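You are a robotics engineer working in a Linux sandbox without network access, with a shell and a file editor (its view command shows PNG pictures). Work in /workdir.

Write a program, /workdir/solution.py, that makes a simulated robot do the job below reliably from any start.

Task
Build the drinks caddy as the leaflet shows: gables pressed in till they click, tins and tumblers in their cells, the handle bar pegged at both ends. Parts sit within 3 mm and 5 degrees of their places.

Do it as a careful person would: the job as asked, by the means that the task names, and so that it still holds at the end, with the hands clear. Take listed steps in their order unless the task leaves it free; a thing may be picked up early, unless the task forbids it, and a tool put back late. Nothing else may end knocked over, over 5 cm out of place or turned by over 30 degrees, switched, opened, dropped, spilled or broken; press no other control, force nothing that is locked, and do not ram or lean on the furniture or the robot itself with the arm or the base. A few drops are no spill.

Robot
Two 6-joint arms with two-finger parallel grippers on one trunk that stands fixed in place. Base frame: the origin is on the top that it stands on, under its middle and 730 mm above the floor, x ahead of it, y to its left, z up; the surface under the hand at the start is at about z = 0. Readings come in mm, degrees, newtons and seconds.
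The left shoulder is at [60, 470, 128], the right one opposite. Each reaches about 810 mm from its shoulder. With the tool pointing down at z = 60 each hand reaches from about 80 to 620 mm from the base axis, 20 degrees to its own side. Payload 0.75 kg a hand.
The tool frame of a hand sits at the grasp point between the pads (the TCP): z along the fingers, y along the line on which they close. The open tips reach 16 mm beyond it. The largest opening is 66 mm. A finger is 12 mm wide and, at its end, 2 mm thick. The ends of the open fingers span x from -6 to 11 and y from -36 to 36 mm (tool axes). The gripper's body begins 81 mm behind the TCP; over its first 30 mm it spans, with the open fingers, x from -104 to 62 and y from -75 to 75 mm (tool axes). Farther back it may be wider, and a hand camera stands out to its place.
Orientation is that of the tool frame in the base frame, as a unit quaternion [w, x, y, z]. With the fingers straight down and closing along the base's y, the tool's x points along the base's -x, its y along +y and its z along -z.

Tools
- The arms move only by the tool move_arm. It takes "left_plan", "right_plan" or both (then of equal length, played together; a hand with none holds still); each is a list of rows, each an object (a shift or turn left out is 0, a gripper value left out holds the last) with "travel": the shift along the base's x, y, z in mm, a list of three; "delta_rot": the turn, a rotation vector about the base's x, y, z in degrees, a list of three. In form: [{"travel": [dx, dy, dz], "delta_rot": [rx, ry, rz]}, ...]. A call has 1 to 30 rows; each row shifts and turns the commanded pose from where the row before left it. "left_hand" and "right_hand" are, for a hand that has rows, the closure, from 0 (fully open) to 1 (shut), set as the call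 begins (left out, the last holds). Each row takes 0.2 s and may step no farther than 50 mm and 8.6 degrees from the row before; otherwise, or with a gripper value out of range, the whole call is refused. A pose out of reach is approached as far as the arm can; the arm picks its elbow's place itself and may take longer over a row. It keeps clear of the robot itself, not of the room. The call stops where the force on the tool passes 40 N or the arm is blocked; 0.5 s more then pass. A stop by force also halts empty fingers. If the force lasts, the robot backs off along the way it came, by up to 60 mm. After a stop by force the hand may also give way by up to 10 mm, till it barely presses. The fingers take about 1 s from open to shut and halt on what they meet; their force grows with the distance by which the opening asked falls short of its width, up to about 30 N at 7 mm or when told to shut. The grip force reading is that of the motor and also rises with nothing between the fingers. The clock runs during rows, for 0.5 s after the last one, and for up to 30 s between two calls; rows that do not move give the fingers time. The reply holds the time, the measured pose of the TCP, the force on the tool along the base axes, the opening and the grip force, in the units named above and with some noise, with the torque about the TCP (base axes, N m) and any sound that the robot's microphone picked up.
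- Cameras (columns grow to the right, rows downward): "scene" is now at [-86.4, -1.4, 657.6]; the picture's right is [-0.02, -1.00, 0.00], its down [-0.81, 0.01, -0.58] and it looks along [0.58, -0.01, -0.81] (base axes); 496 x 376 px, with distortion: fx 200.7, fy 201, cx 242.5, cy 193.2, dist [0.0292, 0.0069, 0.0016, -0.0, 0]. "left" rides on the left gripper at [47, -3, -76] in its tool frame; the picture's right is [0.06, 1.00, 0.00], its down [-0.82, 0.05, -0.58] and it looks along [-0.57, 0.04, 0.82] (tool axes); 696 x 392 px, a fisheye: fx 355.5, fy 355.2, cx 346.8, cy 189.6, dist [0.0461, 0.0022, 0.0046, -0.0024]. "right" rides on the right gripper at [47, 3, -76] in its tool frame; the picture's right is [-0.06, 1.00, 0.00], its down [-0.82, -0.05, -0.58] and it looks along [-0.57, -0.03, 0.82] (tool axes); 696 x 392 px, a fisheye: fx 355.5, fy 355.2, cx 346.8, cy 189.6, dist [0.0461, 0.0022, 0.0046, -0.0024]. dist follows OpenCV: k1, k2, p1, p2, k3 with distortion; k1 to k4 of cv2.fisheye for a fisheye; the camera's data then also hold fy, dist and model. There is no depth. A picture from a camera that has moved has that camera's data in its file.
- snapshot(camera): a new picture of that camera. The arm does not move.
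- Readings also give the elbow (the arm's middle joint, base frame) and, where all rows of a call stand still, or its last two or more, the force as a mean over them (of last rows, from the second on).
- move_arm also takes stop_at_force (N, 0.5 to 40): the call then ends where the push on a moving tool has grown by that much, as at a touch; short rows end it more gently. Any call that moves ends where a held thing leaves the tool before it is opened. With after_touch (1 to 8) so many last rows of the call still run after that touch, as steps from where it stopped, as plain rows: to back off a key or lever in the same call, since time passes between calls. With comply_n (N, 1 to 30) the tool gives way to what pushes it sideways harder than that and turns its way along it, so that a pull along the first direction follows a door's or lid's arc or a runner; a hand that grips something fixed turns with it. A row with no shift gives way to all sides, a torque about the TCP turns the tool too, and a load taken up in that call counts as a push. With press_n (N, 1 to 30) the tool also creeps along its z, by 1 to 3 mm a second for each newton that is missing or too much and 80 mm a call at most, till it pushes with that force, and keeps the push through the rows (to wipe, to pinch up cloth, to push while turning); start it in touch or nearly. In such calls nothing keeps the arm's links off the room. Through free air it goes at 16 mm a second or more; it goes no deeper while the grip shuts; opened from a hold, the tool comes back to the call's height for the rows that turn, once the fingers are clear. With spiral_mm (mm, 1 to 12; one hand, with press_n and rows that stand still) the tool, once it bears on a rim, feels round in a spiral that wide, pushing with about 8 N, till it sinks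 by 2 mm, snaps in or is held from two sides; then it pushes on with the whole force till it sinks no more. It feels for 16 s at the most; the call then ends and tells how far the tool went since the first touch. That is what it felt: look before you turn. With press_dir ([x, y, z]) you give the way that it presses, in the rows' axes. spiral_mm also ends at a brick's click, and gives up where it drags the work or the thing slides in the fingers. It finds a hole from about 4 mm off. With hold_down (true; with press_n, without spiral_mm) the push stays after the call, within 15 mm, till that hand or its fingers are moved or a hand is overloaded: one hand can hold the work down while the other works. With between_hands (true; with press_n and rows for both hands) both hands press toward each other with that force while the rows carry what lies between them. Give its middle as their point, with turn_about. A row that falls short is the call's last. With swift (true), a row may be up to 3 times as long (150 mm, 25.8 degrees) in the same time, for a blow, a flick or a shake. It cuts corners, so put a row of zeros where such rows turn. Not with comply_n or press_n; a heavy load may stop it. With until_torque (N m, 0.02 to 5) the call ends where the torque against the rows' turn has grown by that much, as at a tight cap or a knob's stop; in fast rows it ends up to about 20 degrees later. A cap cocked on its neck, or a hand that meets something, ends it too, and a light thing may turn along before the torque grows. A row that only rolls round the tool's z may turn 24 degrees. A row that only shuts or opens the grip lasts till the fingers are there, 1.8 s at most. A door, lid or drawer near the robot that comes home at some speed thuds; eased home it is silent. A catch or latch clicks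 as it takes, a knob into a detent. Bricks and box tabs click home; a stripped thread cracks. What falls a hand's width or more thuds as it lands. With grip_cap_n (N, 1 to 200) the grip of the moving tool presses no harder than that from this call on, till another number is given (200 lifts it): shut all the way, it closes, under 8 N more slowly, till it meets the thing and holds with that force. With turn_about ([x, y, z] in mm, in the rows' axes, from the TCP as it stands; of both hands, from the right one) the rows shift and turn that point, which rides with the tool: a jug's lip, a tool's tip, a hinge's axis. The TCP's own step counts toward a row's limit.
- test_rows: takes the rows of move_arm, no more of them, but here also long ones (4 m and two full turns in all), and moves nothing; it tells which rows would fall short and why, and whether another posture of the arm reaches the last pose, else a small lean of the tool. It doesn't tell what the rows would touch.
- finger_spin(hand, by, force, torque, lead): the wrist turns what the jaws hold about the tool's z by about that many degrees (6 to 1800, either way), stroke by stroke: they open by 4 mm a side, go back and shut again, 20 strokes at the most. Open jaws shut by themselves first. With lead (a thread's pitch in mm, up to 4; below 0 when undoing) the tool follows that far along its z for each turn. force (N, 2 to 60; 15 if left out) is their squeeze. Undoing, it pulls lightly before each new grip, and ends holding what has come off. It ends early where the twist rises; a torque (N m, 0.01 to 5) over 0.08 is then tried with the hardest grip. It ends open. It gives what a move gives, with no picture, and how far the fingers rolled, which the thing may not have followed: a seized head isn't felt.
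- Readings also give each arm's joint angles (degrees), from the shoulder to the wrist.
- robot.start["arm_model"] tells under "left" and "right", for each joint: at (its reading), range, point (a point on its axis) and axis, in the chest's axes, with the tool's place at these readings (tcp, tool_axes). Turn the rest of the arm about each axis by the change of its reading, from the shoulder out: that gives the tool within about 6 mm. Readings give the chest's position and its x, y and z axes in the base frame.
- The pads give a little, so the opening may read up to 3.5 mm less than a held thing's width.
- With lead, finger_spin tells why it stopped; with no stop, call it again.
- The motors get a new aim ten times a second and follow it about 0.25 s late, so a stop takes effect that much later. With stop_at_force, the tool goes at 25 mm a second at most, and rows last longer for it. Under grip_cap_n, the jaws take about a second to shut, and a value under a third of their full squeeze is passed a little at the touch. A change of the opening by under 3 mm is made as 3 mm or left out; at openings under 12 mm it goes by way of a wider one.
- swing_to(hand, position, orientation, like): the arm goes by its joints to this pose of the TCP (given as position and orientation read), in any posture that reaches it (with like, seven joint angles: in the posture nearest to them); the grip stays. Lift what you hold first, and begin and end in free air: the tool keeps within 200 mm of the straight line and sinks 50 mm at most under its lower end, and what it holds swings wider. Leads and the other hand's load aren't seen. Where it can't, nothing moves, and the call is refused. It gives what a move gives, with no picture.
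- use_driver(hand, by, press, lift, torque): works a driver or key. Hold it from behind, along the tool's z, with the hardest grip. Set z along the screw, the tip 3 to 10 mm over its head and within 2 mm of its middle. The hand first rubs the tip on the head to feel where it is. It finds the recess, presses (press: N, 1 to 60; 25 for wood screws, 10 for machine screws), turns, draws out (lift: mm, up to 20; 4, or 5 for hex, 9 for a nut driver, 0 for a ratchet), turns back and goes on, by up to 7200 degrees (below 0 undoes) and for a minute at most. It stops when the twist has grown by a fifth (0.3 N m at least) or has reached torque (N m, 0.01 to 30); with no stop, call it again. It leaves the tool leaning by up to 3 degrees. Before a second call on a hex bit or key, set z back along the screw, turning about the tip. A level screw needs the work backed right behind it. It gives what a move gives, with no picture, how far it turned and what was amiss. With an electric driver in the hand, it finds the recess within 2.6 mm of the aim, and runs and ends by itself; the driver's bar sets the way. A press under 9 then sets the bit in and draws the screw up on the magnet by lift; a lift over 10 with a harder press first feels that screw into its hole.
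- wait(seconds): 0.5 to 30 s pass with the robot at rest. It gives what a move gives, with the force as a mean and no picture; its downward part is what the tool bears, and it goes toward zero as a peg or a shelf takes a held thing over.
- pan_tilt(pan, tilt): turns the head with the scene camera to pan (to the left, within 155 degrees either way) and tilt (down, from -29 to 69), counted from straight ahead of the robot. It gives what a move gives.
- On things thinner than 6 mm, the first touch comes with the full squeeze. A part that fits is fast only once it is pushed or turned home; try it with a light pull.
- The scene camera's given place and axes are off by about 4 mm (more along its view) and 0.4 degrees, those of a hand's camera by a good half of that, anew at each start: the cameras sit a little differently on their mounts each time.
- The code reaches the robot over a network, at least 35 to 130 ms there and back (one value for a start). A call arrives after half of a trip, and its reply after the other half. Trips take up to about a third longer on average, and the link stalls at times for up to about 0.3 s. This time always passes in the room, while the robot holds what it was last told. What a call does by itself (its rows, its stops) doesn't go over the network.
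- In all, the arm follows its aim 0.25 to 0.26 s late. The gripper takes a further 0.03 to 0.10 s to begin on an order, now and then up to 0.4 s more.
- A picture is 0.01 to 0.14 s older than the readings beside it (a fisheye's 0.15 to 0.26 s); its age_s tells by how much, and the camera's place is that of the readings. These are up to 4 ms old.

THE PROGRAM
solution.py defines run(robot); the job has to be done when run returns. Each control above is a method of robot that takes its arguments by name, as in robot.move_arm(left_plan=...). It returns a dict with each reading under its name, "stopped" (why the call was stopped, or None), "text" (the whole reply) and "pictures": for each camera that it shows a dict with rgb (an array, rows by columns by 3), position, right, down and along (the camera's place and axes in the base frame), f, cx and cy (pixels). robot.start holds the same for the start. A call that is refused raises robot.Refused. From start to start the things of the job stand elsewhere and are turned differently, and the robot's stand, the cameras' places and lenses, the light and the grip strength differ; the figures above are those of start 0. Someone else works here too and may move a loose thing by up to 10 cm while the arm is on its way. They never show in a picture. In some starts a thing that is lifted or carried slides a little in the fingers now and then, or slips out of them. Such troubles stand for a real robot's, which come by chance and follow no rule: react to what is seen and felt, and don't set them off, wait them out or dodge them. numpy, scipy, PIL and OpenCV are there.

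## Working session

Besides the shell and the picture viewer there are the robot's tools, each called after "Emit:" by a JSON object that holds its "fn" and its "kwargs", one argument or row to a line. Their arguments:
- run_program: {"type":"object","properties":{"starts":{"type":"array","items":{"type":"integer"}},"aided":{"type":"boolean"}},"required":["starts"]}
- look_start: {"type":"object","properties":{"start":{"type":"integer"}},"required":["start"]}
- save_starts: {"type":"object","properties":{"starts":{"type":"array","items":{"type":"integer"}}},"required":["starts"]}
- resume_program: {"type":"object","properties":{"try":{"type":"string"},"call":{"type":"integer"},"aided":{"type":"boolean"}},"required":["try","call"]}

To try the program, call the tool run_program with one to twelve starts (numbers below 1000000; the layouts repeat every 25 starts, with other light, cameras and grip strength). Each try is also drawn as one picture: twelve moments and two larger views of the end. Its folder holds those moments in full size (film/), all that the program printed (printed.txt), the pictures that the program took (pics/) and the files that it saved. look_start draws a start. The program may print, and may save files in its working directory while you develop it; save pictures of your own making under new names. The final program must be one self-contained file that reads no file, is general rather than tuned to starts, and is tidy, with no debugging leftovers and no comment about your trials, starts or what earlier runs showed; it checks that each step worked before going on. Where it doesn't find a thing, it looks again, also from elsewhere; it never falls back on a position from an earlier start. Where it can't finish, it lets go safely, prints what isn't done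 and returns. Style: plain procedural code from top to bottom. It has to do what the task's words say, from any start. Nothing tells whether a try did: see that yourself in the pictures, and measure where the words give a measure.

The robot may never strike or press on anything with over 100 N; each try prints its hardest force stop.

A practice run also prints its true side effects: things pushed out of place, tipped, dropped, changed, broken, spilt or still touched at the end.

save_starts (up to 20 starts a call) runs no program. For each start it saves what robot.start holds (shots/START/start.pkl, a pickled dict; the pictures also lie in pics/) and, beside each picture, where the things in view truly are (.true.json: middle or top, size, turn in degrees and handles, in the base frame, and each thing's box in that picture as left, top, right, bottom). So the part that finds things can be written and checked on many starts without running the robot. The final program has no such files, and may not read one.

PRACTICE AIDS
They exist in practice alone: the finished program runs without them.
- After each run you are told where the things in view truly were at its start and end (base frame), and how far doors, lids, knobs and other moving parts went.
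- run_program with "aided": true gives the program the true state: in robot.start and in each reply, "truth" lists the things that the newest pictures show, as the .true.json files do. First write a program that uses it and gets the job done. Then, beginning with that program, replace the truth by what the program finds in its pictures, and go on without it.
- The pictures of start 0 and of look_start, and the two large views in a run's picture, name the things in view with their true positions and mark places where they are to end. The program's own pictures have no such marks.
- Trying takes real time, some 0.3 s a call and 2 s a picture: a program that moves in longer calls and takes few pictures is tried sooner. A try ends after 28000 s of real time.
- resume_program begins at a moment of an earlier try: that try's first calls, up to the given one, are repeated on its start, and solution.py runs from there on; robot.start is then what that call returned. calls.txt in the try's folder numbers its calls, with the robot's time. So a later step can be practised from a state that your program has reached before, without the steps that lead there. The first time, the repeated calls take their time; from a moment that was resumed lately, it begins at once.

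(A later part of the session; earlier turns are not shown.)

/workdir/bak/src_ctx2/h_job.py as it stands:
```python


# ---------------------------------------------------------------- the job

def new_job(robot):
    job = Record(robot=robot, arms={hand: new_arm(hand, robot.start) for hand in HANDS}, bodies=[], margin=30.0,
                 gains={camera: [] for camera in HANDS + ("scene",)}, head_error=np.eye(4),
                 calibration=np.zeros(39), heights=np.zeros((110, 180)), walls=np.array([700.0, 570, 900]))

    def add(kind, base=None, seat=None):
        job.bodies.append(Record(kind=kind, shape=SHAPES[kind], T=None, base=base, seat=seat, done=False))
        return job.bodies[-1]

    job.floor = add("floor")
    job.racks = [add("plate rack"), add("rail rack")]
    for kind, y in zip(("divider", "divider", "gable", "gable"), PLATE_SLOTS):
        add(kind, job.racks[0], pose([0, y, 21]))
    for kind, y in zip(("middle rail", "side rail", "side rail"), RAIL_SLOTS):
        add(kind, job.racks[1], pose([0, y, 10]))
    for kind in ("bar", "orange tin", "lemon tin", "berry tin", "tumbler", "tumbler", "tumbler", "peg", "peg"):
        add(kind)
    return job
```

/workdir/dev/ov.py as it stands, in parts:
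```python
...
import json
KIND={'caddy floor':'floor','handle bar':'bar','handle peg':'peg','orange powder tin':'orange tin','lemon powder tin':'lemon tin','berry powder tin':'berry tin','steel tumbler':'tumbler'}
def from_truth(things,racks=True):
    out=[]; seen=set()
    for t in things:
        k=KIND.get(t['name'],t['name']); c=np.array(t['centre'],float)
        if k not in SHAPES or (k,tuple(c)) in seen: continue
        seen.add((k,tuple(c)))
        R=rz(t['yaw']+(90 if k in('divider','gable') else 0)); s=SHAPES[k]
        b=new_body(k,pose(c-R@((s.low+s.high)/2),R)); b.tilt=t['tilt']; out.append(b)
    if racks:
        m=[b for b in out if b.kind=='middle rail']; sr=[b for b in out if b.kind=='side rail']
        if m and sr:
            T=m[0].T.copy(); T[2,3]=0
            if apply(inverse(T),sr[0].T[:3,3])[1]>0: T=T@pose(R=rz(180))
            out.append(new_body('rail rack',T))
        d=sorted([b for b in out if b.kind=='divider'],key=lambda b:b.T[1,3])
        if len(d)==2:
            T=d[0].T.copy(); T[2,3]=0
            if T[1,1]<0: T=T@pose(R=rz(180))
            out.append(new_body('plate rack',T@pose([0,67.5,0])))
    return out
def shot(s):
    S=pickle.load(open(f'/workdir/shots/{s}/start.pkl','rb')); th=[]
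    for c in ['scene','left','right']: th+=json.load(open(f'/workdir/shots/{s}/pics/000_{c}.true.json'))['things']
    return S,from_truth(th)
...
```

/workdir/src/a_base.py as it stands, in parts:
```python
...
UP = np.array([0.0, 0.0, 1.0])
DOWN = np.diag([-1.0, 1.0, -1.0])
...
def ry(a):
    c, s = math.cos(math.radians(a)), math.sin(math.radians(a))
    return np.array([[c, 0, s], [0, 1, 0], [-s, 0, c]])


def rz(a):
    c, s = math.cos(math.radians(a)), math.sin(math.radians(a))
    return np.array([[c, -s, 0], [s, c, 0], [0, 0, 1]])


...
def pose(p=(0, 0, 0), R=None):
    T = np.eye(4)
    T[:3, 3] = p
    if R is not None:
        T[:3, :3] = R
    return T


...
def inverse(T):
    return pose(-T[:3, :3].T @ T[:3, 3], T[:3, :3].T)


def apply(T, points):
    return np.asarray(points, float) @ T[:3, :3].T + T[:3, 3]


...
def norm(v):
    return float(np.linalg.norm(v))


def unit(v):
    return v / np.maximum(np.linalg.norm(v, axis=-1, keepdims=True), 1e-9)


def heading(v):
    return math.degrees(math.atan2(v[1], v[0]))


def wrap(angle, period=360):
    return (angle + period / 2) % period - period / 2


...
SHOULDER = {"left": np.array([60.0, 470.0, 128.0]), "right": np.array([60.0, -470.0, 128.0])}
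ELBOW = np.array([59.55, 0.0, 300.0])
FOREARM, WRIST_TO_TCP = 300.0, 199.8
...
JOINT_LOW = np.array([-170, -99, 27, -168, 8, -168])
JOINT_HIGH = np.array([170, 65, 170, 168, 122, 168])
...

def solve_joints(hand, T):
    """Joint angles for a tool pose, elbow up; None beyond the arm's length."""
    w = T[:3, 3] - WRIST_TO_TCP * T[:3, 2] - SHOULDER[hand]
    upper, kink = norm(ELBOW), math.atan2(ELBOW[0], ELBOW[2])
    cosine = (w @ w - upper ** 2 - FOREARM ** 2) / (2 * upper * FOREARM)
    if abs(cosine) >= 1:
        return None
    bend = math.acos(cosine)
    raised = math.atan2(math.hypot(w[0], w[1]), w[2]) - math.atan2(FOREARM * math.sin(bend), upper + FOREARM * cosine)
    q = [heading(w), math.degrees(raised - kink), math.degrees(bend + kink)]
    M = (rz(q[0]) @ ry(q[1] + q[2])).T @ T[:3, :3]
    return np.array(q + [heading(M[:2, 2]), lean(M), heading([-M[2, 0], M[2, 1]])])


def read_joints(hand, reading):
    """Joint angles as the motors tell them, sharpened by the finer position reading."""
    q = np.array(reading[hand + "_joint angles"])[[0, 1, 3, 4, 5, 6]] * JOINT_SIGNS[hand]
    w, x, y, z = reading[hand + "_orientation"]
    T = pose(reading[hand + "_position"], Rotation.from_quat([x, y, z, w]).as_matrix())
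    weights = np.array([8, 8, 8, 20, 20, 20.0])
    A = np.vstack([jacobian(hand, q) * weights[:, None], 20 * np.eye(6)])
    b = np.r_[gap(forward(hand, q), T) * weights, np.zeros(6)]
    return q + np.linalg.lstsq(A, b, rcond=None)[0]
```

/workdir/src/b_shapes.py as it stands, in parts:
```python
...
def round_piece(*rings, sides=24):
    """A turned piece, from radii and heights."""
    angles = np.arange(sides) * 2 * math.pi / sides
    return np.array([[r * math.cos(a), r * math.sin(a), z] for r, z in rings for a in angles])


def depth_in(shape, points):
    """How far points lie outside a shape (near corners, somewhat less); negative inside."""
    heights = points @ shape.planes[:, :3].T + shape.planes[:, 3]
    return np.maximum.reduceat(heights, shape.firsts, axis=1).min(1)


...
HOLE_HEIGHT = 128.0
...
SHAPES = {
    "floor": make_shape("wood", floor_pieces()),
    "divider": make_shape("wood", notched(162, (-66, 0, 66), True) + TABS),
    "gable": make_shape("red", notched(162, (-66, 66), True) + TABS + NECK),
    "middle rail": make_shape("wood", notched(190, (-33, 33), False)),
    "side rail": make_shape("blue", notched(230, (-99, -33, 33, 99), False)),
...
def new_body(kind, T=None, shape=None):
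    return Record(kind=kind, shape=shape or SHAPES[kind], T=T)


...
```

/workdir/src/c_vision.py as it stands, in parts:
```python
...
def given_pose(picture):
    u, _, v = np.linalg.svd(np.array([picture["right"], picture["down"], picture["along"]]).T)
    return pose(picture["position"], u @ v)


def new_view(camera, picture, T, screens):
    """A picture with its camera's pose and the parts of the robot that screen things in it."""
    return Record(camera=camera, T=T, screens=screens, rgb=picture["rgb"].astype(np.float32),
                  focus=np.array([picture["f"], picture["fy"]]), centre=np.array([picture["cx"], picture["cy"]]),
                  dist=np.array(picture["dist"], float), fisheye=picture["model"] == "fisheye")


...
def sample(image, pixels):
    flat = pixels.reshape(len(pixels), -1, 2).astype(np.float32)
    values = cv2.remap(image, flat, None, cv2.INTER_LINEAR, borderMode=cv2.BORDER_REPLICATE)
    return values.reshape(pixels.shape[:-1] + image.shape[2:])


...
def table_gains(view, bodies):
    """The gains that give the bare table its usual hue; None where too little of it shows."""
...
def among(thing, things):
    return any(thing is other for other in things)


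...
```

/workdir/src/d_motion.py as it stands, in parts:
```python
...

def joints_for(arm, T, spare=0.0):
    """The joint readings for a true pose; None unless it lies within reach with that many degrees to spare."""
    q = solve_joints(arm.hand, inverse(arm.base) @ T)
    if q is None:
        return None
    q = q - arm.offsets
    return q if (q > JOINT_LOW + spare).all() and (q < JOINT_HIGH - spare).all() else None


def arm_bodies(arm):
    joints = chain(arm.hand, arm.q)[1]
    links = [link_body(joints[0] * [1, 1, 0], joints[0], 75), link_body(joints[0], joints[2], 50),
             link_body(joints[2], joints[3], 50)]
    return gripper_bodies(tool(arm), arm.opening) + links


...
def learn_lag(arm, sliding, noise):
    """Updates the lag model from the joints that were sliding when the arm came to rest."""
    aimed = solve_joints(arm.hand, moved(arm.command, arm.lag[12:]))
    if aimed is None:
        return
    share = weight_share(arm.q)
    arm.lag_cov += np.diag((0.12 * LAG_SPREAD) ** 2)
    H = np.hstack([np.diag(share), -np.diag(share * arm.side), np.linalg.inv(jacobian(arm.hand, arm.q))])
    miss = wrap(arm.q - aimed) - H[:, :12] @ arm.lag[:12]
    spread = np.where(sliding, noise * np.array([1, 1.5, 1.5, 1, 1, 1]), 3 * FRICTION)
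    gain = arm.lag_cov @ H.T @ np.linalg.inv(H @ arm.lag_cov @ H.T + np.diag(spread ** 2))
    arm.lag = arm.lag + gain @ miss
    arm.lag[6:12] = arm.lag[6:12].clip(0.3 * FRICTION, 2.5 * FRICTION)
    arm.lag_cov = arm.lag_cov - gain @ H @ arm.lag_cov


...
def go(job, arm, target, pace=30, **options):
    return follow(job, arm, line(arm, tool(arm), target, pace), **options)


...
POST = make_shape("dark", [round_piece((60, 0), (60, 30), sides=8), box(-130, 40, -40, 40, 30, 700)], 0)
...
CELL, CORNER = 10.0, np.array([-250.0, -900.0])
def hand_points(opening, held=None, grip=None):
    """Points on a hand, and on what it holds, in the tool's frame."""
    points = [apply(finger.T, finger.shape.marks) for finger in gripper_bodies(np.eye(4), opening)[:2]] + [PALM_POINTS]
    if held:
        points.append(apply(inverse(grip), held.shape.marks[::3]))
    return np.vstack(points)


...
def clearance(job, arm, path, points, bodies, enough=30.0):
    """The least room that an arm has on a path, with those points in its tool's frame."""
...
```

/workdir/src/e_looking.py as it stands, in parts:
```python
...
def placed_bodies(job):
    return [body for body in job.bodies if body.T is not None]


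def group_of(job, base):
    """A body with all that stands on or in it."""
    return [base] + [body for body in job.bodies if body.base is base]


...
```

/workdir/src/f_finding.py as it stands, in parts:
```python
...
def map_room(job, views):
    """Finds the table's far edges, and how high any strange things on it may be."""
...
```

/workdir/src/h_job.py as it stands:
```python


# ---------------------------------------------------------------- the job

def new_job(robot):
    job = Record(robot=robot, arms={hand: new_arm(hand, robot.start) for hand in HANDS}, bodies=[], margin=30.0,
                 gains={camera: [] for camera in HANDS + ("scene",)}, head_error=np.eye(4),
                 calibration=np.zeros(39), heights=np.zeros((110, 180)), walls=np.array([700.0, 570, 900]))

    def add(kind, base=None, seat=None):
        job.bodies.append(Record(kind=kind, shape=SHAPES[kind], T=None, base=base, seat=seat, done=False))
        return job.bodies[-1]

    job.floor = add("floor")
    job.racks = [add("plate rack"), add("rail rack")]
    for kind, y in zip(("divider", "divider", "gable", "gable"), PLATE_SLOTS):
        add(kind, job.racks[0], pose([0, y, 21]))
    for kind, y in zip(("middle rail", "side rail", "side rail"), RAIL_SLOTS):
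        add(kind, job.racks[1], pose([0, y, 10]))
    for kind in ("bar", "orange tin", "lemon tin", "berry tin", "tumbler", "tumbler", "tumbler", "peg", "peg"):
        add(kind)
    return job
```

```bash
cd /workdir && export OMP_NUM_THREADS=1 OPENBLAS_NUM_THREADS=1 && python - <<'E'
p='/workdir/src/a_base.py'; s=open(p).read()
a=s.index('def solve_joints'); b=s.index('def read_joints')
s=s[:a]+'''def solve_joints(hand, T):
    """Joint angles for tool poses, elbow up; beyond the arm's length the elbow is past its limit."""
    x, y, z = np.moveaxis(T[..., :3, 3] - WRIST_TO_TCP * T[..., :3, 2] - SHOULDER[hand], -1, 0)
    upper, kink = norm(ELBOW), math.atan2(ELBOW[0], ELBOW[2])
    bend = np.arccos(np.clip((x * x + y * y + z * z - upper ** 2 - FOREARM ** 2) / (2 * upper * FOREARM), -1, 1))
    swing = np.arctan2(y, x)
    raised = np.arctan2(np.hypot(x, y), z) - np.arctan2(FOREARM * np.sin(bend), upper + FOREARM * np.cos(bend))
    c0, s0, c, s = np.cos(swing), np.sin(swing), np.cos(raised + bend), np.sin(raised + bend)
    M = np.stack([c0 * c, s0 * c, -s, -s0, c0, 0 * s, c0 * s, s0 * s, c], -1).reshape(x.shape + (3, 3)) @ T[..., :3, :3]
    return np.degrees(np.stack([swing, raised - kink, bend + kink, np.arctan2(M[..., 1, 2], M[..., 0, 2]),
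                                np.arccos(M[..., 2, 2].clip(-1, 1)), np.arctan2(M[..., 2, 1], -M[..., 2, 0])], -1))


def spare_of(q):
    """How many degrees the joints have left before their limits."""
    return np.minimum(q - JOINT_LOW, JOINT_HIGH - q).min(-1)


'''+s[b:]
open(p,'w').write(s)
p='/workdir/src/d_motion.py'; s=open(p).read()
a=s.index('def joints_for'); b=s.index('def arm_bodies')
s=s[:a]+'''def postures(arm, poses):
    """The joint readings for true poses."""
    return solve_joints(arm.hand, inverse(arm.base) @ poses) - arm.offsets


def joints_for(arm, T, spare=0.0):
    """The joint readings for a pose; None unless it lies within reach with that many degrees to spare."""
    q = postures(arm, T)
    return q if spare_of(q) > spare else None


'''+s[b:]
s=s.replace('''    if aimed is None:
        return
''','''    if spare_of(aimed) < -5:
        return
''')
open(p,'w').write(s)
E
cat > src/g_planning.py <<'E'


# ---------------------------------------------------------------- choosing holds
#
# A grip is the tool's pose in a part's frame. The fingers close along the part's y, with the
# middle of their pads on a chosen spot; the hand may lean in the part's x-z plane.

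def handling(width, opening, entry, xs, zs, tilts, step=180):
    """How a kind of part is handled: its width, the opening to take it with, the way from its seat
    to where it first meets the caddy, its grips with their costs, and the turns that leave it the same."""
    spots = list(itertools.product(xs, zs, tilts))
    return Record(width=width, opening=opening, entry=np.array(entry, float),
                  grips=np.array([pose([x, 0, z], ry(tilt) @ DOWN) @ pose(-10 * UP) for x, z, tilt in spots]),
                  costs=np.array([0.3 * abs(tilt - tilts[0]) + 0.3 * abs(abs(x) - abs(xs[0])) + 6 * zs.index(z)
                                  for x, z, tilt in spots]),
                  turns=np.array([pose(R=rz(angle)) for angle in range(0, 360, step)]))


TILTS = (0, 15, -15, 30, -30, 45, -45)
RAIL = handling(6, 24, [0, 0, 50], (0, 12, -12), (33,), TILTS)
TIN = handling(53, 66, [0, 0, 50], (0,), (72, 79), TILTS, 15)
HANDLING = {
    "divider": handling(6, 24, [0, 0, 11], (14, -14, 30, -30, 45, -45), (22, 33), TILTS),
    "gable": handling(6, 24, [0, 0, 11], (0,), (90,), TILTS),
    "middle rail": RAIL, "side rail": RAIL, "orange tin": TIN, "lemon tin": TIN, "berry tin": TIN,
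    "tumbler": handling(53, 66, [0, 0, 50], (0,), (68, 75), TILTS, 15),
    "bar": handling(16, 36, [-228, 0, 0], (-114,), (4.5,), (-35, -25, -45)),
    "peg": handling(16, 26, [0, 0, 30], (0,), (16, 20), TILTS + (60, -60, 75, -75), 15),
}
HOVER = 8.0
LEAST_ROOM = 1.0


def entry_pose(kind, seat, beyond):
    entry = HANDLING[kind].entry
    return seat @ pose(entry + beyond * unit(entry))


def pick_poses(part, grips):
    """For each grip and turn: the tool's poses before the grasp, at it, and after the lift."""
    T = part.T @ HANDLING[part.kind].turns @ grips[:, None]
    return np.stack([T @ pose(-50 * UP), T, pose(45 * UP) @ T], 2)


def place_poses(kind, seat, grips):
    """For each grip and turn: the tool's poses from before the entry to the seat, and after letting go."""
    way = entry_pose(kind, np.eye(4), HOVER + 12)[:3, 3]
    seats = seat @ HANDLING[kind].turns
    poses = [seats @ pose(way * share) @ grips[:, None] for share in np.linspace(1, 0, 2 + int(norm(way) / 80))]
    return np.stack(poses + [poses[-1] @ pose(-35 * UP)], 2)


def reach_costs(arm, poses):
    """The postures for rows of poses, and for each row a cost that grows near the joints' limits."""
    paths = postures(arm, poses)
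    spare = spare_of(paths).min(-1)
    smooth = np.abs(np.diff(paths, axis=-2)).max((-1, -2)) < 45
    return paths, np.where((spare > 3) & smooth, 150 / np.maximum(spare, 1), np.inf)


def best_row(job, arm, poses, points, bodies):
    """The cost and the number of the row of poses that is easiest to reach and leaves most room."""
    paths, costs = reach_costs(arm, poses)
    best = (np.inf, 0)
    for row in np.argsort(costs):
        if costs[row] >= best[0]:
            break
        room = clearance(job, arm, paths[row], points, bodies, 10)
        if room > LEAST_ROOM:
            best = min(best, (costs[row] + 60 / room - 6, row))
    return best


def fixed_obstacles(job, but):
    return [body for body in placed_bodies(job) if not among(body, but)] + [new_body("post", np.eye(4), POST)]


def plan_transfer(job, part, seat):
    """The best arm, grip and turn for taking a part and setting it into a seat; None if there is none."""
    rules, bodies = HANDLING[part.kind], fixed_obstacles(job, [part])
    picks, places = pick_poses(part, rules.grips), place_poses(part.kind, seat, rules.grips)
    open_hand, letting_go = hand_points(rules.opening), hand_points(rules.width + 4)
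    bounds = [(cost, arm.hand, number) for arm in job.arms.values() for number, cost in
              enumerate(rules.costs + reach_costs(arm, picks)[1].min(1) + reach_costs(arm, places)[1].min(1))]
    best = Record(cost=np.inf)
    for bound, hand, number in sorted(bounds):
        if bound >= best.cost:
            break
        arm, grip = job.arms[hand], rules.grips[number]
        if depth_in(part.shape, apply(grip, open_hand)).min() < LEAST_ROOM:
            continue
        cost, row = best_row(job, arm, picks[number], open_hand, bodies)
        if cost < np.inf:
            cost += rules.costs[number] + best_row(job, arm, places[number], letting_go, bodies)[0]
        if cost < best.cost:
            best = Record(cost=cost, arm=arm, grip=grip, turn=rules.turns[row])
    return best if best.cost < np.inf else None


# ---------------------------------------------------------------- choosing where the caddy stands

OUTLINE = SHAPES["floor"].marks[SHAPES["floor"].marks[:, 2] < -11.9][::3]
FINE = 4.0


def flat_poses(spots):
    """Poses of the caddy from rows of x, y and heading."""
    T = np.tile(pose(12 * UP), spots.shape[:-1] + (1, 1))
    T[..., :2, 3] = spots[..., :2]
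    T[..., :3, :3] = Rotation.from_rotvec(spots.reshape(-1, 3)[:, 2:] * UP, degrees=True).as_matrix().reshape(T[..., :3, :3].shape)
    return T


def free_table(job):
    """For each spot of the table: how far it is to the nearest thing other than the caddy."""
    taken = cv2.resize(np.uint8(job.heights > 0), None, fx=CELL / FINE, fy=CELL / FINE, interpolation=cv2.INTER_NEAREST)
    outlines = [apply(body.T, body.shape.corners) for body in fixed_obstacles(job, group_of(job, job.floor))]
    for corners in outlines + [round_piece((100, 0)) + shoulder for shoulder in SHOULDER.values()]:
        cv2.fillConvexPoly(taken, cv2.convexHull(np.int32(((corners[:, :2] - CORNER) / FINE).round()[:, ::-1])), 1)
    return np.float32(ndimage.distance_transform_edt(1 - taken) * FINE)


def room_on_table(free, spots):
    T = flat_poses(spots)
    points = T[..., None, :2, 3] + OUTLINE[:, :2] @ np.swapaxes(T[..., :2, :2], -1, -2)
    return sample(free, (points.reshape(-1, len(OUTLINE), 2) - CORNER)[..., ::-1] / FINE).min(1).reshape(spots.shape[:-1])


def step_costs(job, part, seat, stands):
    """For each pose of the caddy: roughly what it would cost to set a part into its seat."""
    rules, costs = HANDLING[part.kind], np.full(len(stands), 100.0)
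    places = place_poses(part.kind, seat, rules.grips)[:, ::1 + len(rules.turns) // 10, [0, -2]]
    for arm in job.arms.values():
        picks = rules.costs + reach_costs(arm, pick_poses(part, rules.grips))[1].min(1)
        for number in np.argsort(picks)[:min(12, np.isfinite(picks).sum())]:
            poses = stands[:, None, None] @ places[number]
            paths = postures(arm, poses)
            cost = 150 / np.maximum(spare_of(paths).min(-1) - 2, 0.1)
            cost[(poses[..., 0, 3] > 520).any(-1) | (np.hypot(poses[..., 0, 3] + 30, poses[..., 1, 3]) < 150).any(-1)] = np.inf
            costs = np.minimum(costs, picks[number] + cost.min(1))
    return costs
E
cat > /tmp/a.py <<'E'
exec(open('/workdir/dev/ov.py').read())
for s in range(25):
    S,B=shot(s); job=new_job(Record(start=S)); job.bodies=B
    for b in B: b.base=None
    job.floor=[b for b in B if b.kind=='floor'][0]
    scr=[b for a in job.arms.values() for b in arm_bodies(a)]
    v=new_view('scene',S['pictures']['scene'],given_pose(S['pictures']['scene']),scr+[new_body('post',np.eye(4),POST)]); v.rgb*=table_gains(v,B)
    map_room(job,[v]); job.walls=np.array([750,max(590,job.walls[1]),900])
    t=time.time(); free=free_table(job)
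    here=np.r_[job.floor.T[:2,3],heading(job.floor.T[:3,0])]
    spots=np.array([here,here+[0,0,180]]+list(itertools.product(range(170,380,15),range(-60,260,15),range(-90,140,10))),float)
    room=room_on_table(free,spots); ok=room>14; ok[:2]=1; spots=spots[ok]; F=flat_poses(spots)
    K=lambda k:[b for b in B if b.kind==k]
    steps=[]
    for k,seats in [('gable',[pose([x,0,0],rz(90)) for x in(-99,99)]),('side rail',[pose([0,y,0]) for y in (-66,66)]),('orange tin',[pose([-66,33,0])]),('lemon tin',[pose([0,33,0])]),('berry tin',[pose([66,33,0])]),('tumbler',[pose([x,-33,0]) for x in (-66,0,66)]),('bar',[pose([0,0,128])]),('peg',[pose([x,0,132]) for x in(-111,111)])]:
        for b,se in zip(K(k),seats): steps.append((b,se))
    C=np.array([step_costs(job,b,se,F) for b,se in steps]).T
    tot=(C**2).sum(1); i=np.argmin(tot); j=np.argmin(tot[:2])
    print(s,len(spots),'here',here.round(),'room %.0f'%room[0],' '.join('%2d'%min(c,99) for c in C[j]),'| best',spots[i],' '.join('%2d'%min(c,99) for c in C[i]),'%.1fs'%(time.time()-t))
E
time python /tmp/a.py
```

```text
0 229 here [196.  36. 177.] room 15  9 25  7 11  8  7 14 12 12 99 15 99 | best [215.  45.  40.]  9  9 14 10  7  6  8 10 15 14  9 22 0.2s
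1 768 here [ 256.    7. -158.] room 31  8  9 14  7  7  7  7  8 12 99  8 18 | best [230. -30. -30.]  7  8 11  7  8 12  7  7  8 10 11 10 0.4s
2 1172 here [283.  25. -92.] room 26  6  9 15  8 10 14 18 12  9  8 22  8 | best [230.   0.  20.]  8  7 14  8  8  8 13  8 12  9  8 16 0.7s
3 1367 here [ 261.  191. -124.] room 26  7 14 12  6  6  7 17 32 25 14 17 17 | best [245. 135. -10.]  7 13 14  6  6  7 17 17 22  9 18 18 0.8s
4 567 here [259.  29.  92.] room 21  7 10 14  7  8 12 16 10  7 12 20  8 | best [230.   0.  20.]  8  8 13  7  8  7  7  7 10 12  8 16 0.4s
5 658 here [263.   2.   1.] room 25  9  8 21  7  7  8  9  8  9 99  9 17 | best [215. -45.  20.] 14  7  8  9  8  8  8  7  7 10  7 13 0.3s
6 1007 here [ 232.   62. -164.] room 45  7  9 27  7  7  8 10 11 15 99 11 23 | best [185.  60. -70.]  7 10 15  6  7  9 17 11 12  8 18  9 0.6s
7 1027 here [194.  34. 171.] room 8  9 99  8  9  9  7 13 13 12 99 14 99 | best [230. -30. -30.]  8  7 11  7  9 12  8  9  7 10 11  9 0.6s
8 252 here [242.  28. -12.] room 22  7  8 31  7  7  8  7  8  8 99 12 16 | best [230. -15. -30.]  7  8 16  7  8 12  7  7  7  9 11 10 0.2s
9 656 here [218. 201.  40.] room 26  7 13 12  6  6  6 10 26 26 16 10 18 | best [185. 165. -90.]  8 14 14  6  6  6 10 20 14 11 11 13 0.4s
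10 669 here [261.  24. -84.] room 29  7 10 14  7  8 13 15  9  7 12 21  8 | best [230. -30. -30.]  8  8 11  7  8 13  7  7  7 12 11  9 0.3s
11 127 here [ 178.  -13. -103.] room 32  7 99  8  7  9 13 12 11  7 18 16  7 | best [185. -15. -70.]  7  9 10  6  8 12  9 11  7 13 15  8 0.1s
12 712 here [317.  87.  -1.] room 35  7 14 19  6  7  7 12 17 18 99 13 23 | best [215.  45. -20.]  7  7 20  6  7  7  9 10 12  9 13 13 0.4s
13 1236 here [ 235.   75. -107.] room 40  6 16 15  7  7  8 19 14  8  9 18  9 | best [185.  45. -60.]  6  8 15  6  7  8 12 10  7 10 19  9 0.8s
14 766 here [ 239.  158. -177.] room 23  7 21 22  7  6  6 17 19 23 11 16 28 | best [185.  60. -90.]  7 10 14  7  7  8 17 13  8 10 16  8 0.5s
15 487 here [224.  24.  -4.] room 43  7  9 37  7  7  7 10  8 11 99 19 16 | best [230. -15.  20.]  9  8 11  8  8  7  9  7 10 11  8 15 0.3s
16 143 here [231.  72. 178.] room 40  7  8 19  6  6  6 12 12 13 99 14 20 | best [245.  30. -20.]  7  7 21  7  7  8 12  9 11  8 13 14 0.1s
17 1418 here [222. 101. 139.] room 29  7 10 39  6  6  7 17 12 13 21 22 15 | best [230.  15. -20.]  8  7 26  6  7  8  9  7 12  9 12 12 0.9s
18 1598 here [ 285.   -4. -105.] room 66  9 10 11  8 11 17 14 12 11 12 22  8 | best [215. -45.  20.] 13  8  9  9  8  8  7 11 11 12  7 12 0.9s
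19 1323 here [ 223.   91. -117.] room 46  7 20 15  7  7  7 24 16 12  9 13  9 | best [185.  15. -80.]  7  9 10  7  7 11 13  8  8 10 13  8 0.8s
20 351 here [222.  67.  96.] room 33  7 13 16  6  8  8 12 12  9  9 21  9 | best [185.  15. -70.]  7 10 12  7  8 11 12  8  8  8 18  8 0.2s
21 1210 here [247. -10. -97.] room 44  8  9  9 12 11 16 12  7  8 11 18  7 | best [215. -45.  20.] 13  8  9 13  8  8  7  7  9 11  8 12 0.6s
22 257 here [284. -22. -83.] room 28  7  9 12  8 13 17 11  9  6  8 17  9 | best [215. -30. -40.]  7  8 10  7 12 13  7  9  6  9 11  9 0.2s
23 1055 here [271.  31. -74.] room 41  7  9 17  7  8 12 14 12  7 10 22  9 | best [230. -30. -30.]  7  7 11  7  8 12  7  9  7  9 11  9 0.6s
24 520 here [260.  -1. -10.] room 45  8  8 27  7  8 11  8  8  9 99 11 14 | best [215. -45.  20.] 13  7  8  9  8  8  7  7  8 10  7 12 0.3s
real	0m14.286s
user	0m13.948s
sys	0m0.412s
```

```bash
cd /workdir && export OMP_NUM_THREADS=1 OPENBLAS_NUM_THREADS=1 && cat >> src/g_planning.py <<'E'


def open_seats(job, kind):
    return [seat for seat in SEATS[kind] if not any(body.done and body.seat is seat for body in job.bodies)]


def loose_parts(job, kind):
    return [body for body in placed_bodies(job) if body.kind == kind and not body.done]


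def pairings(job, kind, stands):
    """The ways to pair the loose parts of a kind with the open seats, and their costs for each pose of the caddy."""
    parts, seats = loose_parts(job, kind), open_seats(job, kind)
    costs = [[step_costs(job, part, seat, stands) ** 2 for seat in seats] for part in parts]
    orders = list(itertools.permutations(range(len(seats)), len(parts)))
    return ([[(part, seats[j]) for part, j in zip(parts, order)] for order in orders],
            np.array([sum((costs[i][j] for i, j in enumerate(order)), np.zeros(len(stands))) for order in orders]))


def work_costs(job, spots):
    """For each place of the caddy: how hard the rest of the job would be there."""
    stands = flat_poses(spots)
    return sum(pairings(job, kind, stands)[1].min(0) for kind in SEATS)


def spot_of(T):
    return np.r_[T[:2, 3], heading(T[:3, 0])]


def drag_route(free, start, goal, spots):
    """The places on the roomiest way, with one bend, along which the caddy can slide to a goal; None if there is none."""
    bends = np.vstack([(start + goal) / 2, spots[np.random.default_rng(3).permutation(len(spots))[:300]]])
    bends[:, 2] = bends[0, 2] + wrap(bends[:, 2] - bends[0, 2], 180)
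    shares = np.linspace(0, 1, 9)[1:, None]
    ways = np.concatenate([start + (bends[:, None] - start) * shares, bends[:, None] + (goal - bends[:, None]) * shares], 1)
    room = room_on_table(free, ways).min(1)
    length = (np.linalg.norm((bends - start) * [1, 1, 2], axis=1) + np.linalg.norm((goal - bends) * [1, 1, 2], axis=1))
    best = np.argmax(np.minimum(room, 20) - length / 25 - 100 * (room < min(10, room_on_table(free, start[None])[0] - 1)))
    return ways[best] if room[best] >= min(10, room_on_table(free, start[None])[0] - 1) else None


def better_stands(job):
    """Ways to slide the caddy to where the rest of the job is clearly easier, best first."""
    free, here = free_table(job), spot_of(job.floor.T)
    spots = np.array(list(itertools.product(range(170, 380, 15), range(-60, 260, 15), range(-90, 90, 10))), float)
    spots = np.vstack([here, spots[room_on_table(free, spots) > 16]])
    spots[:, 2] = here[2] + wrap(spots[:, 2] - here[2], 180)
    costs = work_costs(job, spots)
    if not any(body.done and body.kind in CANS for body in job.bodies):
        costs = np.minimum(costs, work_costs(job, spots + [0, 0, 180]))
    costs[1:] += 500 + 3 * np.linalg.norm((spots[1:] - here) * [1, 1, 2], axis=1)
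    for number in np.argsort(costs)[:40]:
        if number == 0:
            return
        way = drag_route(free, here, spots[number], spots)
        if way is not None:
            yield way
E
python - <<'E'
p='/workdir/src/g_planning.py'; s=open(p).read()
s=s.replace('''HOVER = 8.0
''','''SEATS = {
    "divider": [pose([x, 0, 0], rz(90)) for x in (-33, 33)],
    "gable": [pose([x, 0, 0], rz(90)) for x in (-99, 99)],
    "middle rail": [pose()],
    "side rail": [pose([0, y, 0]) for y in (-66, 66)],
    "orange tin": [pose([-66, 33, 0])], "lemon tin": [pose([0, 33, 0])], "berry tin": [pose([66, 33, 0])],
    "tumbler": [pose([x, -33, 0]) for x in (-66, 0, 66)],
    "bar": [pose([0, 0, HOLE_HEIGHT])],
    "peg": [pose([x, 0, HOLE_HEIGHT + 4]) for x in (-111, 111)],
}
CANS = ("orange tin", "lemon tin", "berry tin", "tumbler")
HOVER = 8.0
''')
open(p,'w').write(s)
E
cat >> dev/ov.py <<'E'
def truth_job(s):
    S,B=shot(s); job=new_job(Record(start=S)); B=list(B)
    for b in job.bodies:
        if b.base is None:
            m=[x for x in B if x.kind==b.kind]
            if m: b.T=m[0].T; B=[x for x in B if x is not m[0]]
    for b in job.bodies:
        if b.base is not None: b.T=b.base.T@b.seat
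    scr=[b for a in job.arms.values() for b in arm_bodies(a)]
    v=new_view('scene',S['pictures']['scene'],given_pose(S['pictures']['scene']),scr+[new_body('post',np.eye(4),POST)]); v.rgb*=table_gains(v,placed_bodies(job))
    map_room(job,[v]); job.walls=np.array([750,max(590,job.walls[1]),900]); job.view=v; job.margin=15
    return job
E
cat > /tmp/a.py <<'E'
exec(open('/workdir/dev/ov.py').read())
def rep(job,spot):
    F=flat_poses(np.array([spot,spot+[0,0,180]])); C=np.array([pairings(job,k,F)[1].min(0)/max(1,len(loose_parts(job,k))) for k in SEATS]).T**.5
    return ' '.join('%2d'%min(c,99) for c in C[np.argmin((C**2).sum(1))])
for s in range(25):
    job=truth_job(s); t=time.time(); here=spot_of(job.floor.T)
    way=next(better_stands(job),None)
    print('%2d'%s,'%18s'%here.round(),rep(job,here),'' if way is None else '| %18s %18s %s room %.0f'%(way[7].round(),way[-1].round(),rep(job,way[-1]),room_on_table(free_table(job),way).min()),'%.1fs'%(time.time()-t))
E
time python /tmp/a.py
```

```text
 0   [196.  36. 177.]  7 70  9 18  9  7  7  8 99 71 |   [215.  30. 180.]   [215.  30. 160.]  8 10  9 19  9  7  7  8 14 13 room 17 0.6s
 1 [ 256.    7. -158.]  8  8  9 12  7  7  7  9 99 14 | [ 243.   -4. -159.] [ 230.  -15. -160.]  8  9  8 10  8  7  8  8  9 12 room 19 1.2s
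 2   [283.  25. -92.]  8 18 11 12 12  8  8 14  8 16 | [ 230.   60. -130.] [ 230.    0. -160.]  8  8  8 11  8  8  8 11  9 13 room 19 2.1s
 3 [ 261.  191. -124.]  7  7 13 13  6  6  6 21 14 17  2.5s
 4   [259.  29.  92.]  8 19 10 12 11  8  6 13 12 15 |   [200.  60.  40.]   [230.   0.  20.]  9  8  8 11  7  8  7  8 12 12 room 15 1.1s
 5   [263.   2.   1.]  9 11  8 16  7  7  8  9 99 13 |   [246.  -6.  10.]   [230. -15.  20.]  9 11  7  9  7  7  7  8  9 13 room 25 1.0s
 6 [ 232.   62. -164.]  7  7 14 20  7  7  8 12 99 15 | [ 224.   68. -152.] [ 215.   75. -140.]  7  7 13 15  7  6  8 13  9 14 room 29 1.9s
 7   [194.  34. 171.]  8 70  9 70  7  8  7  9 99 71 |   [260.   0. 210.]   [230. -15. 200.]  9 10  8 10  8  9  7  8 11 12 room 21 1.6s
 8   [242.  28. -12.]  7 10 10 22  7  7  8  8 99 14 |   [245.  30.  20.]   [245.   0.  30.]  8  9  9 11  8  7  7  9  9 14 room 16 0.5s
 9   [218. 201.  40.]  8  7 13 13  6  6  6 18 16 14  1.3s
10   [261.  24. -84.]  8 26 10 12 11  8  7 13 12 16 | [ 238.   12. -117.] [ 215.    0. -150.]  8  9  8 10  7  7  8  8 13 13 room 16 1.0s
11 [ 178.  -13. -103.]  8 20  7 70 12  7  6 10 18 12 | [ 182.   -6. -112.] [ 185.    0. -120.]  8 12  8 10  9  7  6 10 15 13 room 19 0.4s
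12   [317.  87.  -1.]  7  8 20 17  6  7  7 16 99 16 |   [266.  66. -10.]   [215.  45. -20.]  7  8 10 15  6  7  7 10  9 13 room 16 1.4s
13 [ 235.   75. -107.]  7  7 14 15  7  7  6 14  9 14  2.2s
14 [ 239.  158. -177.]  7  7 22 22  7  6  6 18 11 19 | [ 227.  102. -188.] [ 215.   45. -200.]  8  8 10 17  7  7  7 10  8 14 room 17 1.6s
15   [224.  24.  -4.]  7  8  9 27  7  7  7  9 99 18 |   [227.   4.   8.]   [230. -15.  20.]  8  9  8 10  8  8  7  9 11 12 room 16 1.0s
16   [231.  72. 178.]  7  7 21 14  6  6  6 12 99 17 |   [223.  58. 169.]   [215.  45. 160.]  7  8 10 15  7  7  7 11  8 14 room 17 0.5s
17   [222. 101. 139.]  7  8 24 27  6  6  7 14 21 19 |   [204.  73. 110.]   [185.  45.  80.]  7 10  9 10  7  7  6 13  9 16 room 20 2.6s
18 [ 285.   -4. -105.] 10 18  9 11 12  8  7 13 12 16 | [ 250.   -2. -128.] [ 215.    0. -150.]  8 10  8 11  8  7  7 10 12 13 room 16 2.5s
19 [ 223.   91. -117.]  8  7 14 17  7  7  6 16  9 11 | [ 219.   60. -128.] [ 215.   30. -140.]  9  8  9 11  7  7  6 10 10 11 room 19 2.4s
20   [222.  67.  96.]  7  9 14 15  6  8  8 11  9 16  0.7s
21   [247. -10. -97.]  9 21  8  9 14  8  7 10 11 14 | [ 231.  -12. -124.] [ 215.  -15. -150.]  8 11  7  9 12  7  7  8 12 12 room 17 2.0s
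22   [284. -22. -83.] 13 70  8 11 16 13  7 11  8 14 | [ 215.  -30. -170.] [ 215.  -30. -160.]  8 11  7  9  8 12  8  7 10 11 room 14 0.6s
23   [271.  31. -74.]  8 70 12 14  7  8 12 11 10 17 |   [228.  23. -92.] [ 185.   15. -110.]  7 12  9  9  9  7  7 10  9 14 room 19 1.5s
24   [260.  -1. -10.]  8 12  8 20  7  8 11  8 99 12 |   [245.  -8.   5.]   [230. -15.  20.]  8  9  7  9  7  8  8  8  9 12 room 35 0.9s
real	0m37.805s
user	0m37.492s
sys	0m0.384s
```

```bash
cd /workdir && export OMP_NUM_THREADS=1 OPENBLAS_NUM_THREADS=1 && python - <<'E'
p='/workdir/src/g_planning.py'; s=open(p).read()
s=s.replace("for seat in SEATS[kind] if not any","for seat in job.seats[kind] if not any")
s=s.replace("poses[..., 1, 3]) < 150)","poses[..., 1, 3]) < 200)")
a=s.index('def work_costs'); b=s.index('def spot_of')
s=s[:a]+'''def work_costs(job, kinds, spots):
    """For each place of the caddy: how hard it would be to put in the loose parts of those kinds."""
    return sum(pairings(job, kind, flat_poses(spots))[1].min(0) for kind in kinds)


def next_transfer(job, kind):
    """The plan for the easiest part of a kind that leaves the others within reach; None if there is none."""
    orders, costs = pairings(job, kind, job.floor.T[None])
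    for number in np.argsort(costs[:, 0]):
        plans = [plan for part, seat in orders[number] if (plan := plan_transfer(job, part, seat))]
        if plans:
            return min(plans, key=lambda plan: plan.cost)
    return None


'''+s[b:]
s=s.replace('''    costs = work_costs(job, spots)
    if not any(body.done and body.kind in CANS for body in job.bodies):
        costs = np.minimum(costs, work_costs(job, spots + [0, 0, 180]))
''','''    halves = (0,) if any(body.done and body.kind in CANS for body in job.bodies) else (0, 180)
    costs = np.min([work_costs(job, CANS, spots + [0, 0, half]) for half in halves], axis=0)
    costs += work_costs(job, [kind for kind in SEATS if kind not in CANS], spots)
''')
s=s.replace("place_poses(part.kind, seat, rules.grips)\n    open_hand","place_poses(part.kind, job.floor.T @ seat, rules.grips)\n    open_hand")
s=s.replace("best = Record(cost=cost, arm=arm, grip=grip, turn=rules.turns[row])","best = Record(cost=cost, part=part, seat=seat, arm=arm, grip=grip, turn=rules.turns[row])")
open(p,'w').write(s)
p='/workdir/src/h_job.py'; s=open(p).read()
s=s.replace("calibration=np.zeros(39),","calibration=np.zeros(39), seats=dict(SEATS),")
open('/workdir/src/k_job.py','w').write(s)
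import os; os.remove(p)
E
cat > /tmp/a.py <<'E'
exec(open('/workdir/dev/ov.py').read())
for s in map(int,sys.argv[1:]):
    job=truth_job(s); t=time.time(); out=[]
    for b in job.bodies:
        if b.kind=='peg' and b.T is not None and b.T[2,3]<22: b.T=None
    for kind in SEATS:
        if kind=='orange tin':
            h=spot_of(job.floor.T); c=work_costs(job,CANS,np.array([h,h+[0,0,180]]))
            if c[1]<c[0]:
                for k in CANS: job.seats[k]=[pose(R=rz(180))@x for x in SEATS[k]]
        while loose_parts(job,kind):
            p=next_transfer(job,kind)
            if p is None: out.append('%s NONE'%kind); [setattr(b,'T',None) for b in loose_parts(job,kind)]; break
            b=p.part; b.done=True; b.base=job.floor; b.seat=p.seat; b.T=job.floor.T@p.seat
            out.append('%s%s%d(%d)'%(kind[:3],p.arm.hand[0].upper(),p.cost,-heading([-p.grip[2,2],p.grip[0,2]])))
            if sum(x.done for x in job.bodies)==1:
                way=next(better_stands(job),None)
                if way is not None:
                    job.floor.T=flat_poses(way[-1]); b.T=job.floor.T@b.seat; out.append(str(way[-1].round()))
    print(s,' '.join(out),'%.0fs'%(time.time()-t),flush=True)
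E
python /tmp/a.py $(seq 0 2 24) > /tmp/o1 & python /tmp/a.py $(seq 1 2 24) > /tmp/o2; wait; cat /tmp/o1 /tmp/o2 | sort -n
```

```text
0 divL10(0) [245.  45. 230.] divL27(14) gabL19(-14) gabL14(-14) midR29(0) sidR12(0) sidR23(14) oraL11(-14) lemL7(0) berL10(0) tumR12(14) tumR16(0) tumR27(-29) barR35(-25) pegR19(0) 2s
1 divL11(0) [ 260.  -15. -150.] divL34(-14) gabL15(0) gabL16(0) midR26(0) sidR12(0) sidR14(0) oraL11(-14) lemL7(0) berL11(0) tumR7(0) tumR16(0) tumR18(-14) bar NONE pegR19(0) pegR29(29) 3s
2 divL11(0) [ 245.   30. -110.] divL27(14) gabL12(0) gabL13(-14) midR26(0) sidR13(0) sidR13(0) oraL11(-14) lemL7(0) berL11(0) tumR13(14) tumR17(0) tumR29(29) barL30(-25) pegR18(0) pegR59(45) 4s
3 divL10(0) divL26(14) gabL13(0) gabL7(0) midL30(-14) sidL24(-14) sidL25(-14) oraL10(0) lemL6(0) berL10(0) tumL22(-29) tumR54(45) tumbler NONE barL33(-25) pegL30(29) pegL32(29) 4s
4 divL12(0) divL26(14) gabL13(0) gabL26(29) midR27(0) sidR12(0) sidR21(14) oraL10(0) lemL8(0) berL12(-14) tumR9(0) tumR16(0) tumR22(-14) barL34(-25) pegR19(0) 2s
5 divL12(0) [260.  15.  40.] divL29(-14) gabL23(-29) gabL23(-29) midR26(0) sidR11(0) sidR20(14) oraL10(-14) lemL7(0) berL10(0) tumR8(0) tumR16(0) tumR20(-14) barR32(-25) pegR20(0) pegR44(45) 3s
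6 divL10(0) [ 230.   60. -110.] divL26(14) gabL13(0) gabL9(0) midR29(-14) sidR24(0) sidR25(-14) oraL10(-14) lemL6(0) berL11(0) tumR16(0) tumR19(-14) tumR30(29) barR34(-25) pegR19(0) pegR65(45) 3s
7 divL10(0) [260.  15. 220.] divL33(29) gabL14(0) gabL14(0) midR26(0) sidR12(0) sidR21(14) oraL10(-14) lemL8(0) berL10(0) tumR8(0) tumR16(0) tumR20(-14) bar NONE pegR19(0) 3s
8 divL10(0) [245.   0.  70.] divL29(-14) gabL13(0) gabL24(14) midR26(0) sidR12(0) sidR13(0) oraL11(-14) lemL7(0) berL10(0) tumR7(0) tumR15(0) tumR21(-14) barL30(-25) pegR19(0) pegR60(29) 3s
9 divL11(0) divL26(14) gabL13(0) gabL7(0) midL30(-14) sidL22(0) sidL24(-14) oraL10(0) lemL6(0) berL11(14) tumL13(14) tumR25(45) tumbler NONE barL35(-25) pegL54(45) 2s
10 divL12(0) [ 230.    0. -120.] divL26(14) gabL14(0) gable NONE midR25(0) sidR12(0) sidR12(0) oraL10(0) lemL7(0) berL11(0) tumR7(0) tumR12(0) tumR18(-14) barL33(-25) pegR13(0) pegR53(29) 3s
11 divL12(0) [ 215.  -15. -110.] divL31(14) gabL13(0) gable NONE midR39(0) sidR12(0) sidR13(0) oraL11(-14) lemL7(0) berL10(0) tumR7(0) tumR13(0) tumR19(-14) bar NONE pegR8(0) pegR51(45) 2s
12 divL11(0) [245.  45. -30.] divL26(14) gabL13(0) gabL14(14) midR29(0) sidR10(0) side rail NONE oraL10(0) lemL7(0) berL10(-14) tumR9(0) tumR18(-14) tumR19(-14) barL39(-35) pegR45(29) 2s
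13 divL10(0) divL27(14) gabL12(0) gabL8(0) midR30(-14) sidR26(-14) sidR27(-14) oraL10(-14) lemL7(0) berL10(0) tumR16(0) tumR21(-14) tumR36(-29) barL31(-25) 2s
14 divL10(0) [ 230.   75. -120.] divL27(14) gabL13(0) gabL8(0) midR31(-14) sidR26(-14) sidR29(-14) oraL10(-14) lemL6(0) berL10(0) tumR15(14) tumR17(0) tumR31(-29) barL31(-25) pegR20(0) 2s
15 divL10(0) [260.  15.  40.] divL32(14) gabL13(0) gabL10(0) midR26(0) sidR12(0) sidR21(14) oraL11(-14) lemL7(0) berL10(0) tumR8(0) tumR18(0) tumR20(-14) bar NONE pegR19(0) pegR44(45) 3s
16 divL10(0) [245.  75. 160.] divL27(14) gabL13(0) gabL8(0) middle rail NONE sidR11(0) side rail NONE oraL10(0) lemL6(0) berL10(-14) tumR12(-14) tumR13(-14) tumR20(-14) barL30(-25) pegL37(45) pegR56(45) 2s
17 divL10(0) [230.  45.  80.] divL26(14) gabL13(0) gabL14(14) midR28(0) sidR13(0) sidR20(0) oraL10(-14) lemL7(0) berL10(0) tumR16(-14) tumR16(0) tumR31(29) barL31(-25) pegR18(0) 3s
18 divL13(0) [ 245.  -15. -140.] divL29(-14) gabL19(-14) gabL21(-29) midR25(0) sidR12(0) sidR13(0) oraL11(-14) lemL7(0) berL11(0) tumR7(0) tumR19(-14) tumR19(-14) barR32(-25) pegR18(0) pegR32(29) 4s
19 divL11(0) divL27(14) gabL13(0) gabL8(0) midR31(-14) sidR27(-14) sidR31(-14) oraL10(-14) lemL6(0) berL10(0) tumR17(0) tumR22(-14) tumR35(29) barL31(-25) pegR20(0) pegL27(-14) 4s
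20 divL10(0) [230.  45.  80.] divL26(14) gabL13(0) gabL14(-14) midR28(0) sidR15(0) sidR21(0) oraL10(-14) lemL8(0) berL10(0) tumR16(14) tumR17(0) tumL25(14) barR34(-25) pegR19(0) pegL45(-29) 4s
21 divL13(0) divL28(-14) gabL17(14) gable NONE midR26(-14) sidR12(0) sidR12(0) oraL14(-14) lemL8(0) berL10(0) tumR8(0) tumR11(-14) tumR22(-14) barR28(-25) pegR12(0) 2s
22 divL18(0) [ 260.  -15. -140.] divL28(-14) gabL13(0) gabL12(-14) midR25(0) sidR12(0) sidR13(0) oraL11(-14) lemL12(-14) berL11(0) tumR7(0) tumR15(0) tumR18(-14) barR31(-25) pegR20(0) pegR33(29) 2s
23 divL11(0) [ 245.    0. -120.] divL26(14) gabL13(0) gabL16(-14) midR26(0) sidR12(0) sidR13(0) oraL11(-14) lemL7(0) berL10(0) tumR7(0) tumR16(0) tumR20(-14) barL31(-25) pegR33(0) pegR45(29) 3s
24 divL11(0) [275. -15.  30.] divL28(-14) gabL16(0) gabL12(-14) midR29(0) sidR11(0) sidR14(0) oraL11(-14) lemL8(0) berL11(-14) tumR7(0) tumR16(0) tumR18(-14) bar NONE pegR19(0) pegR30(29) 2s
```

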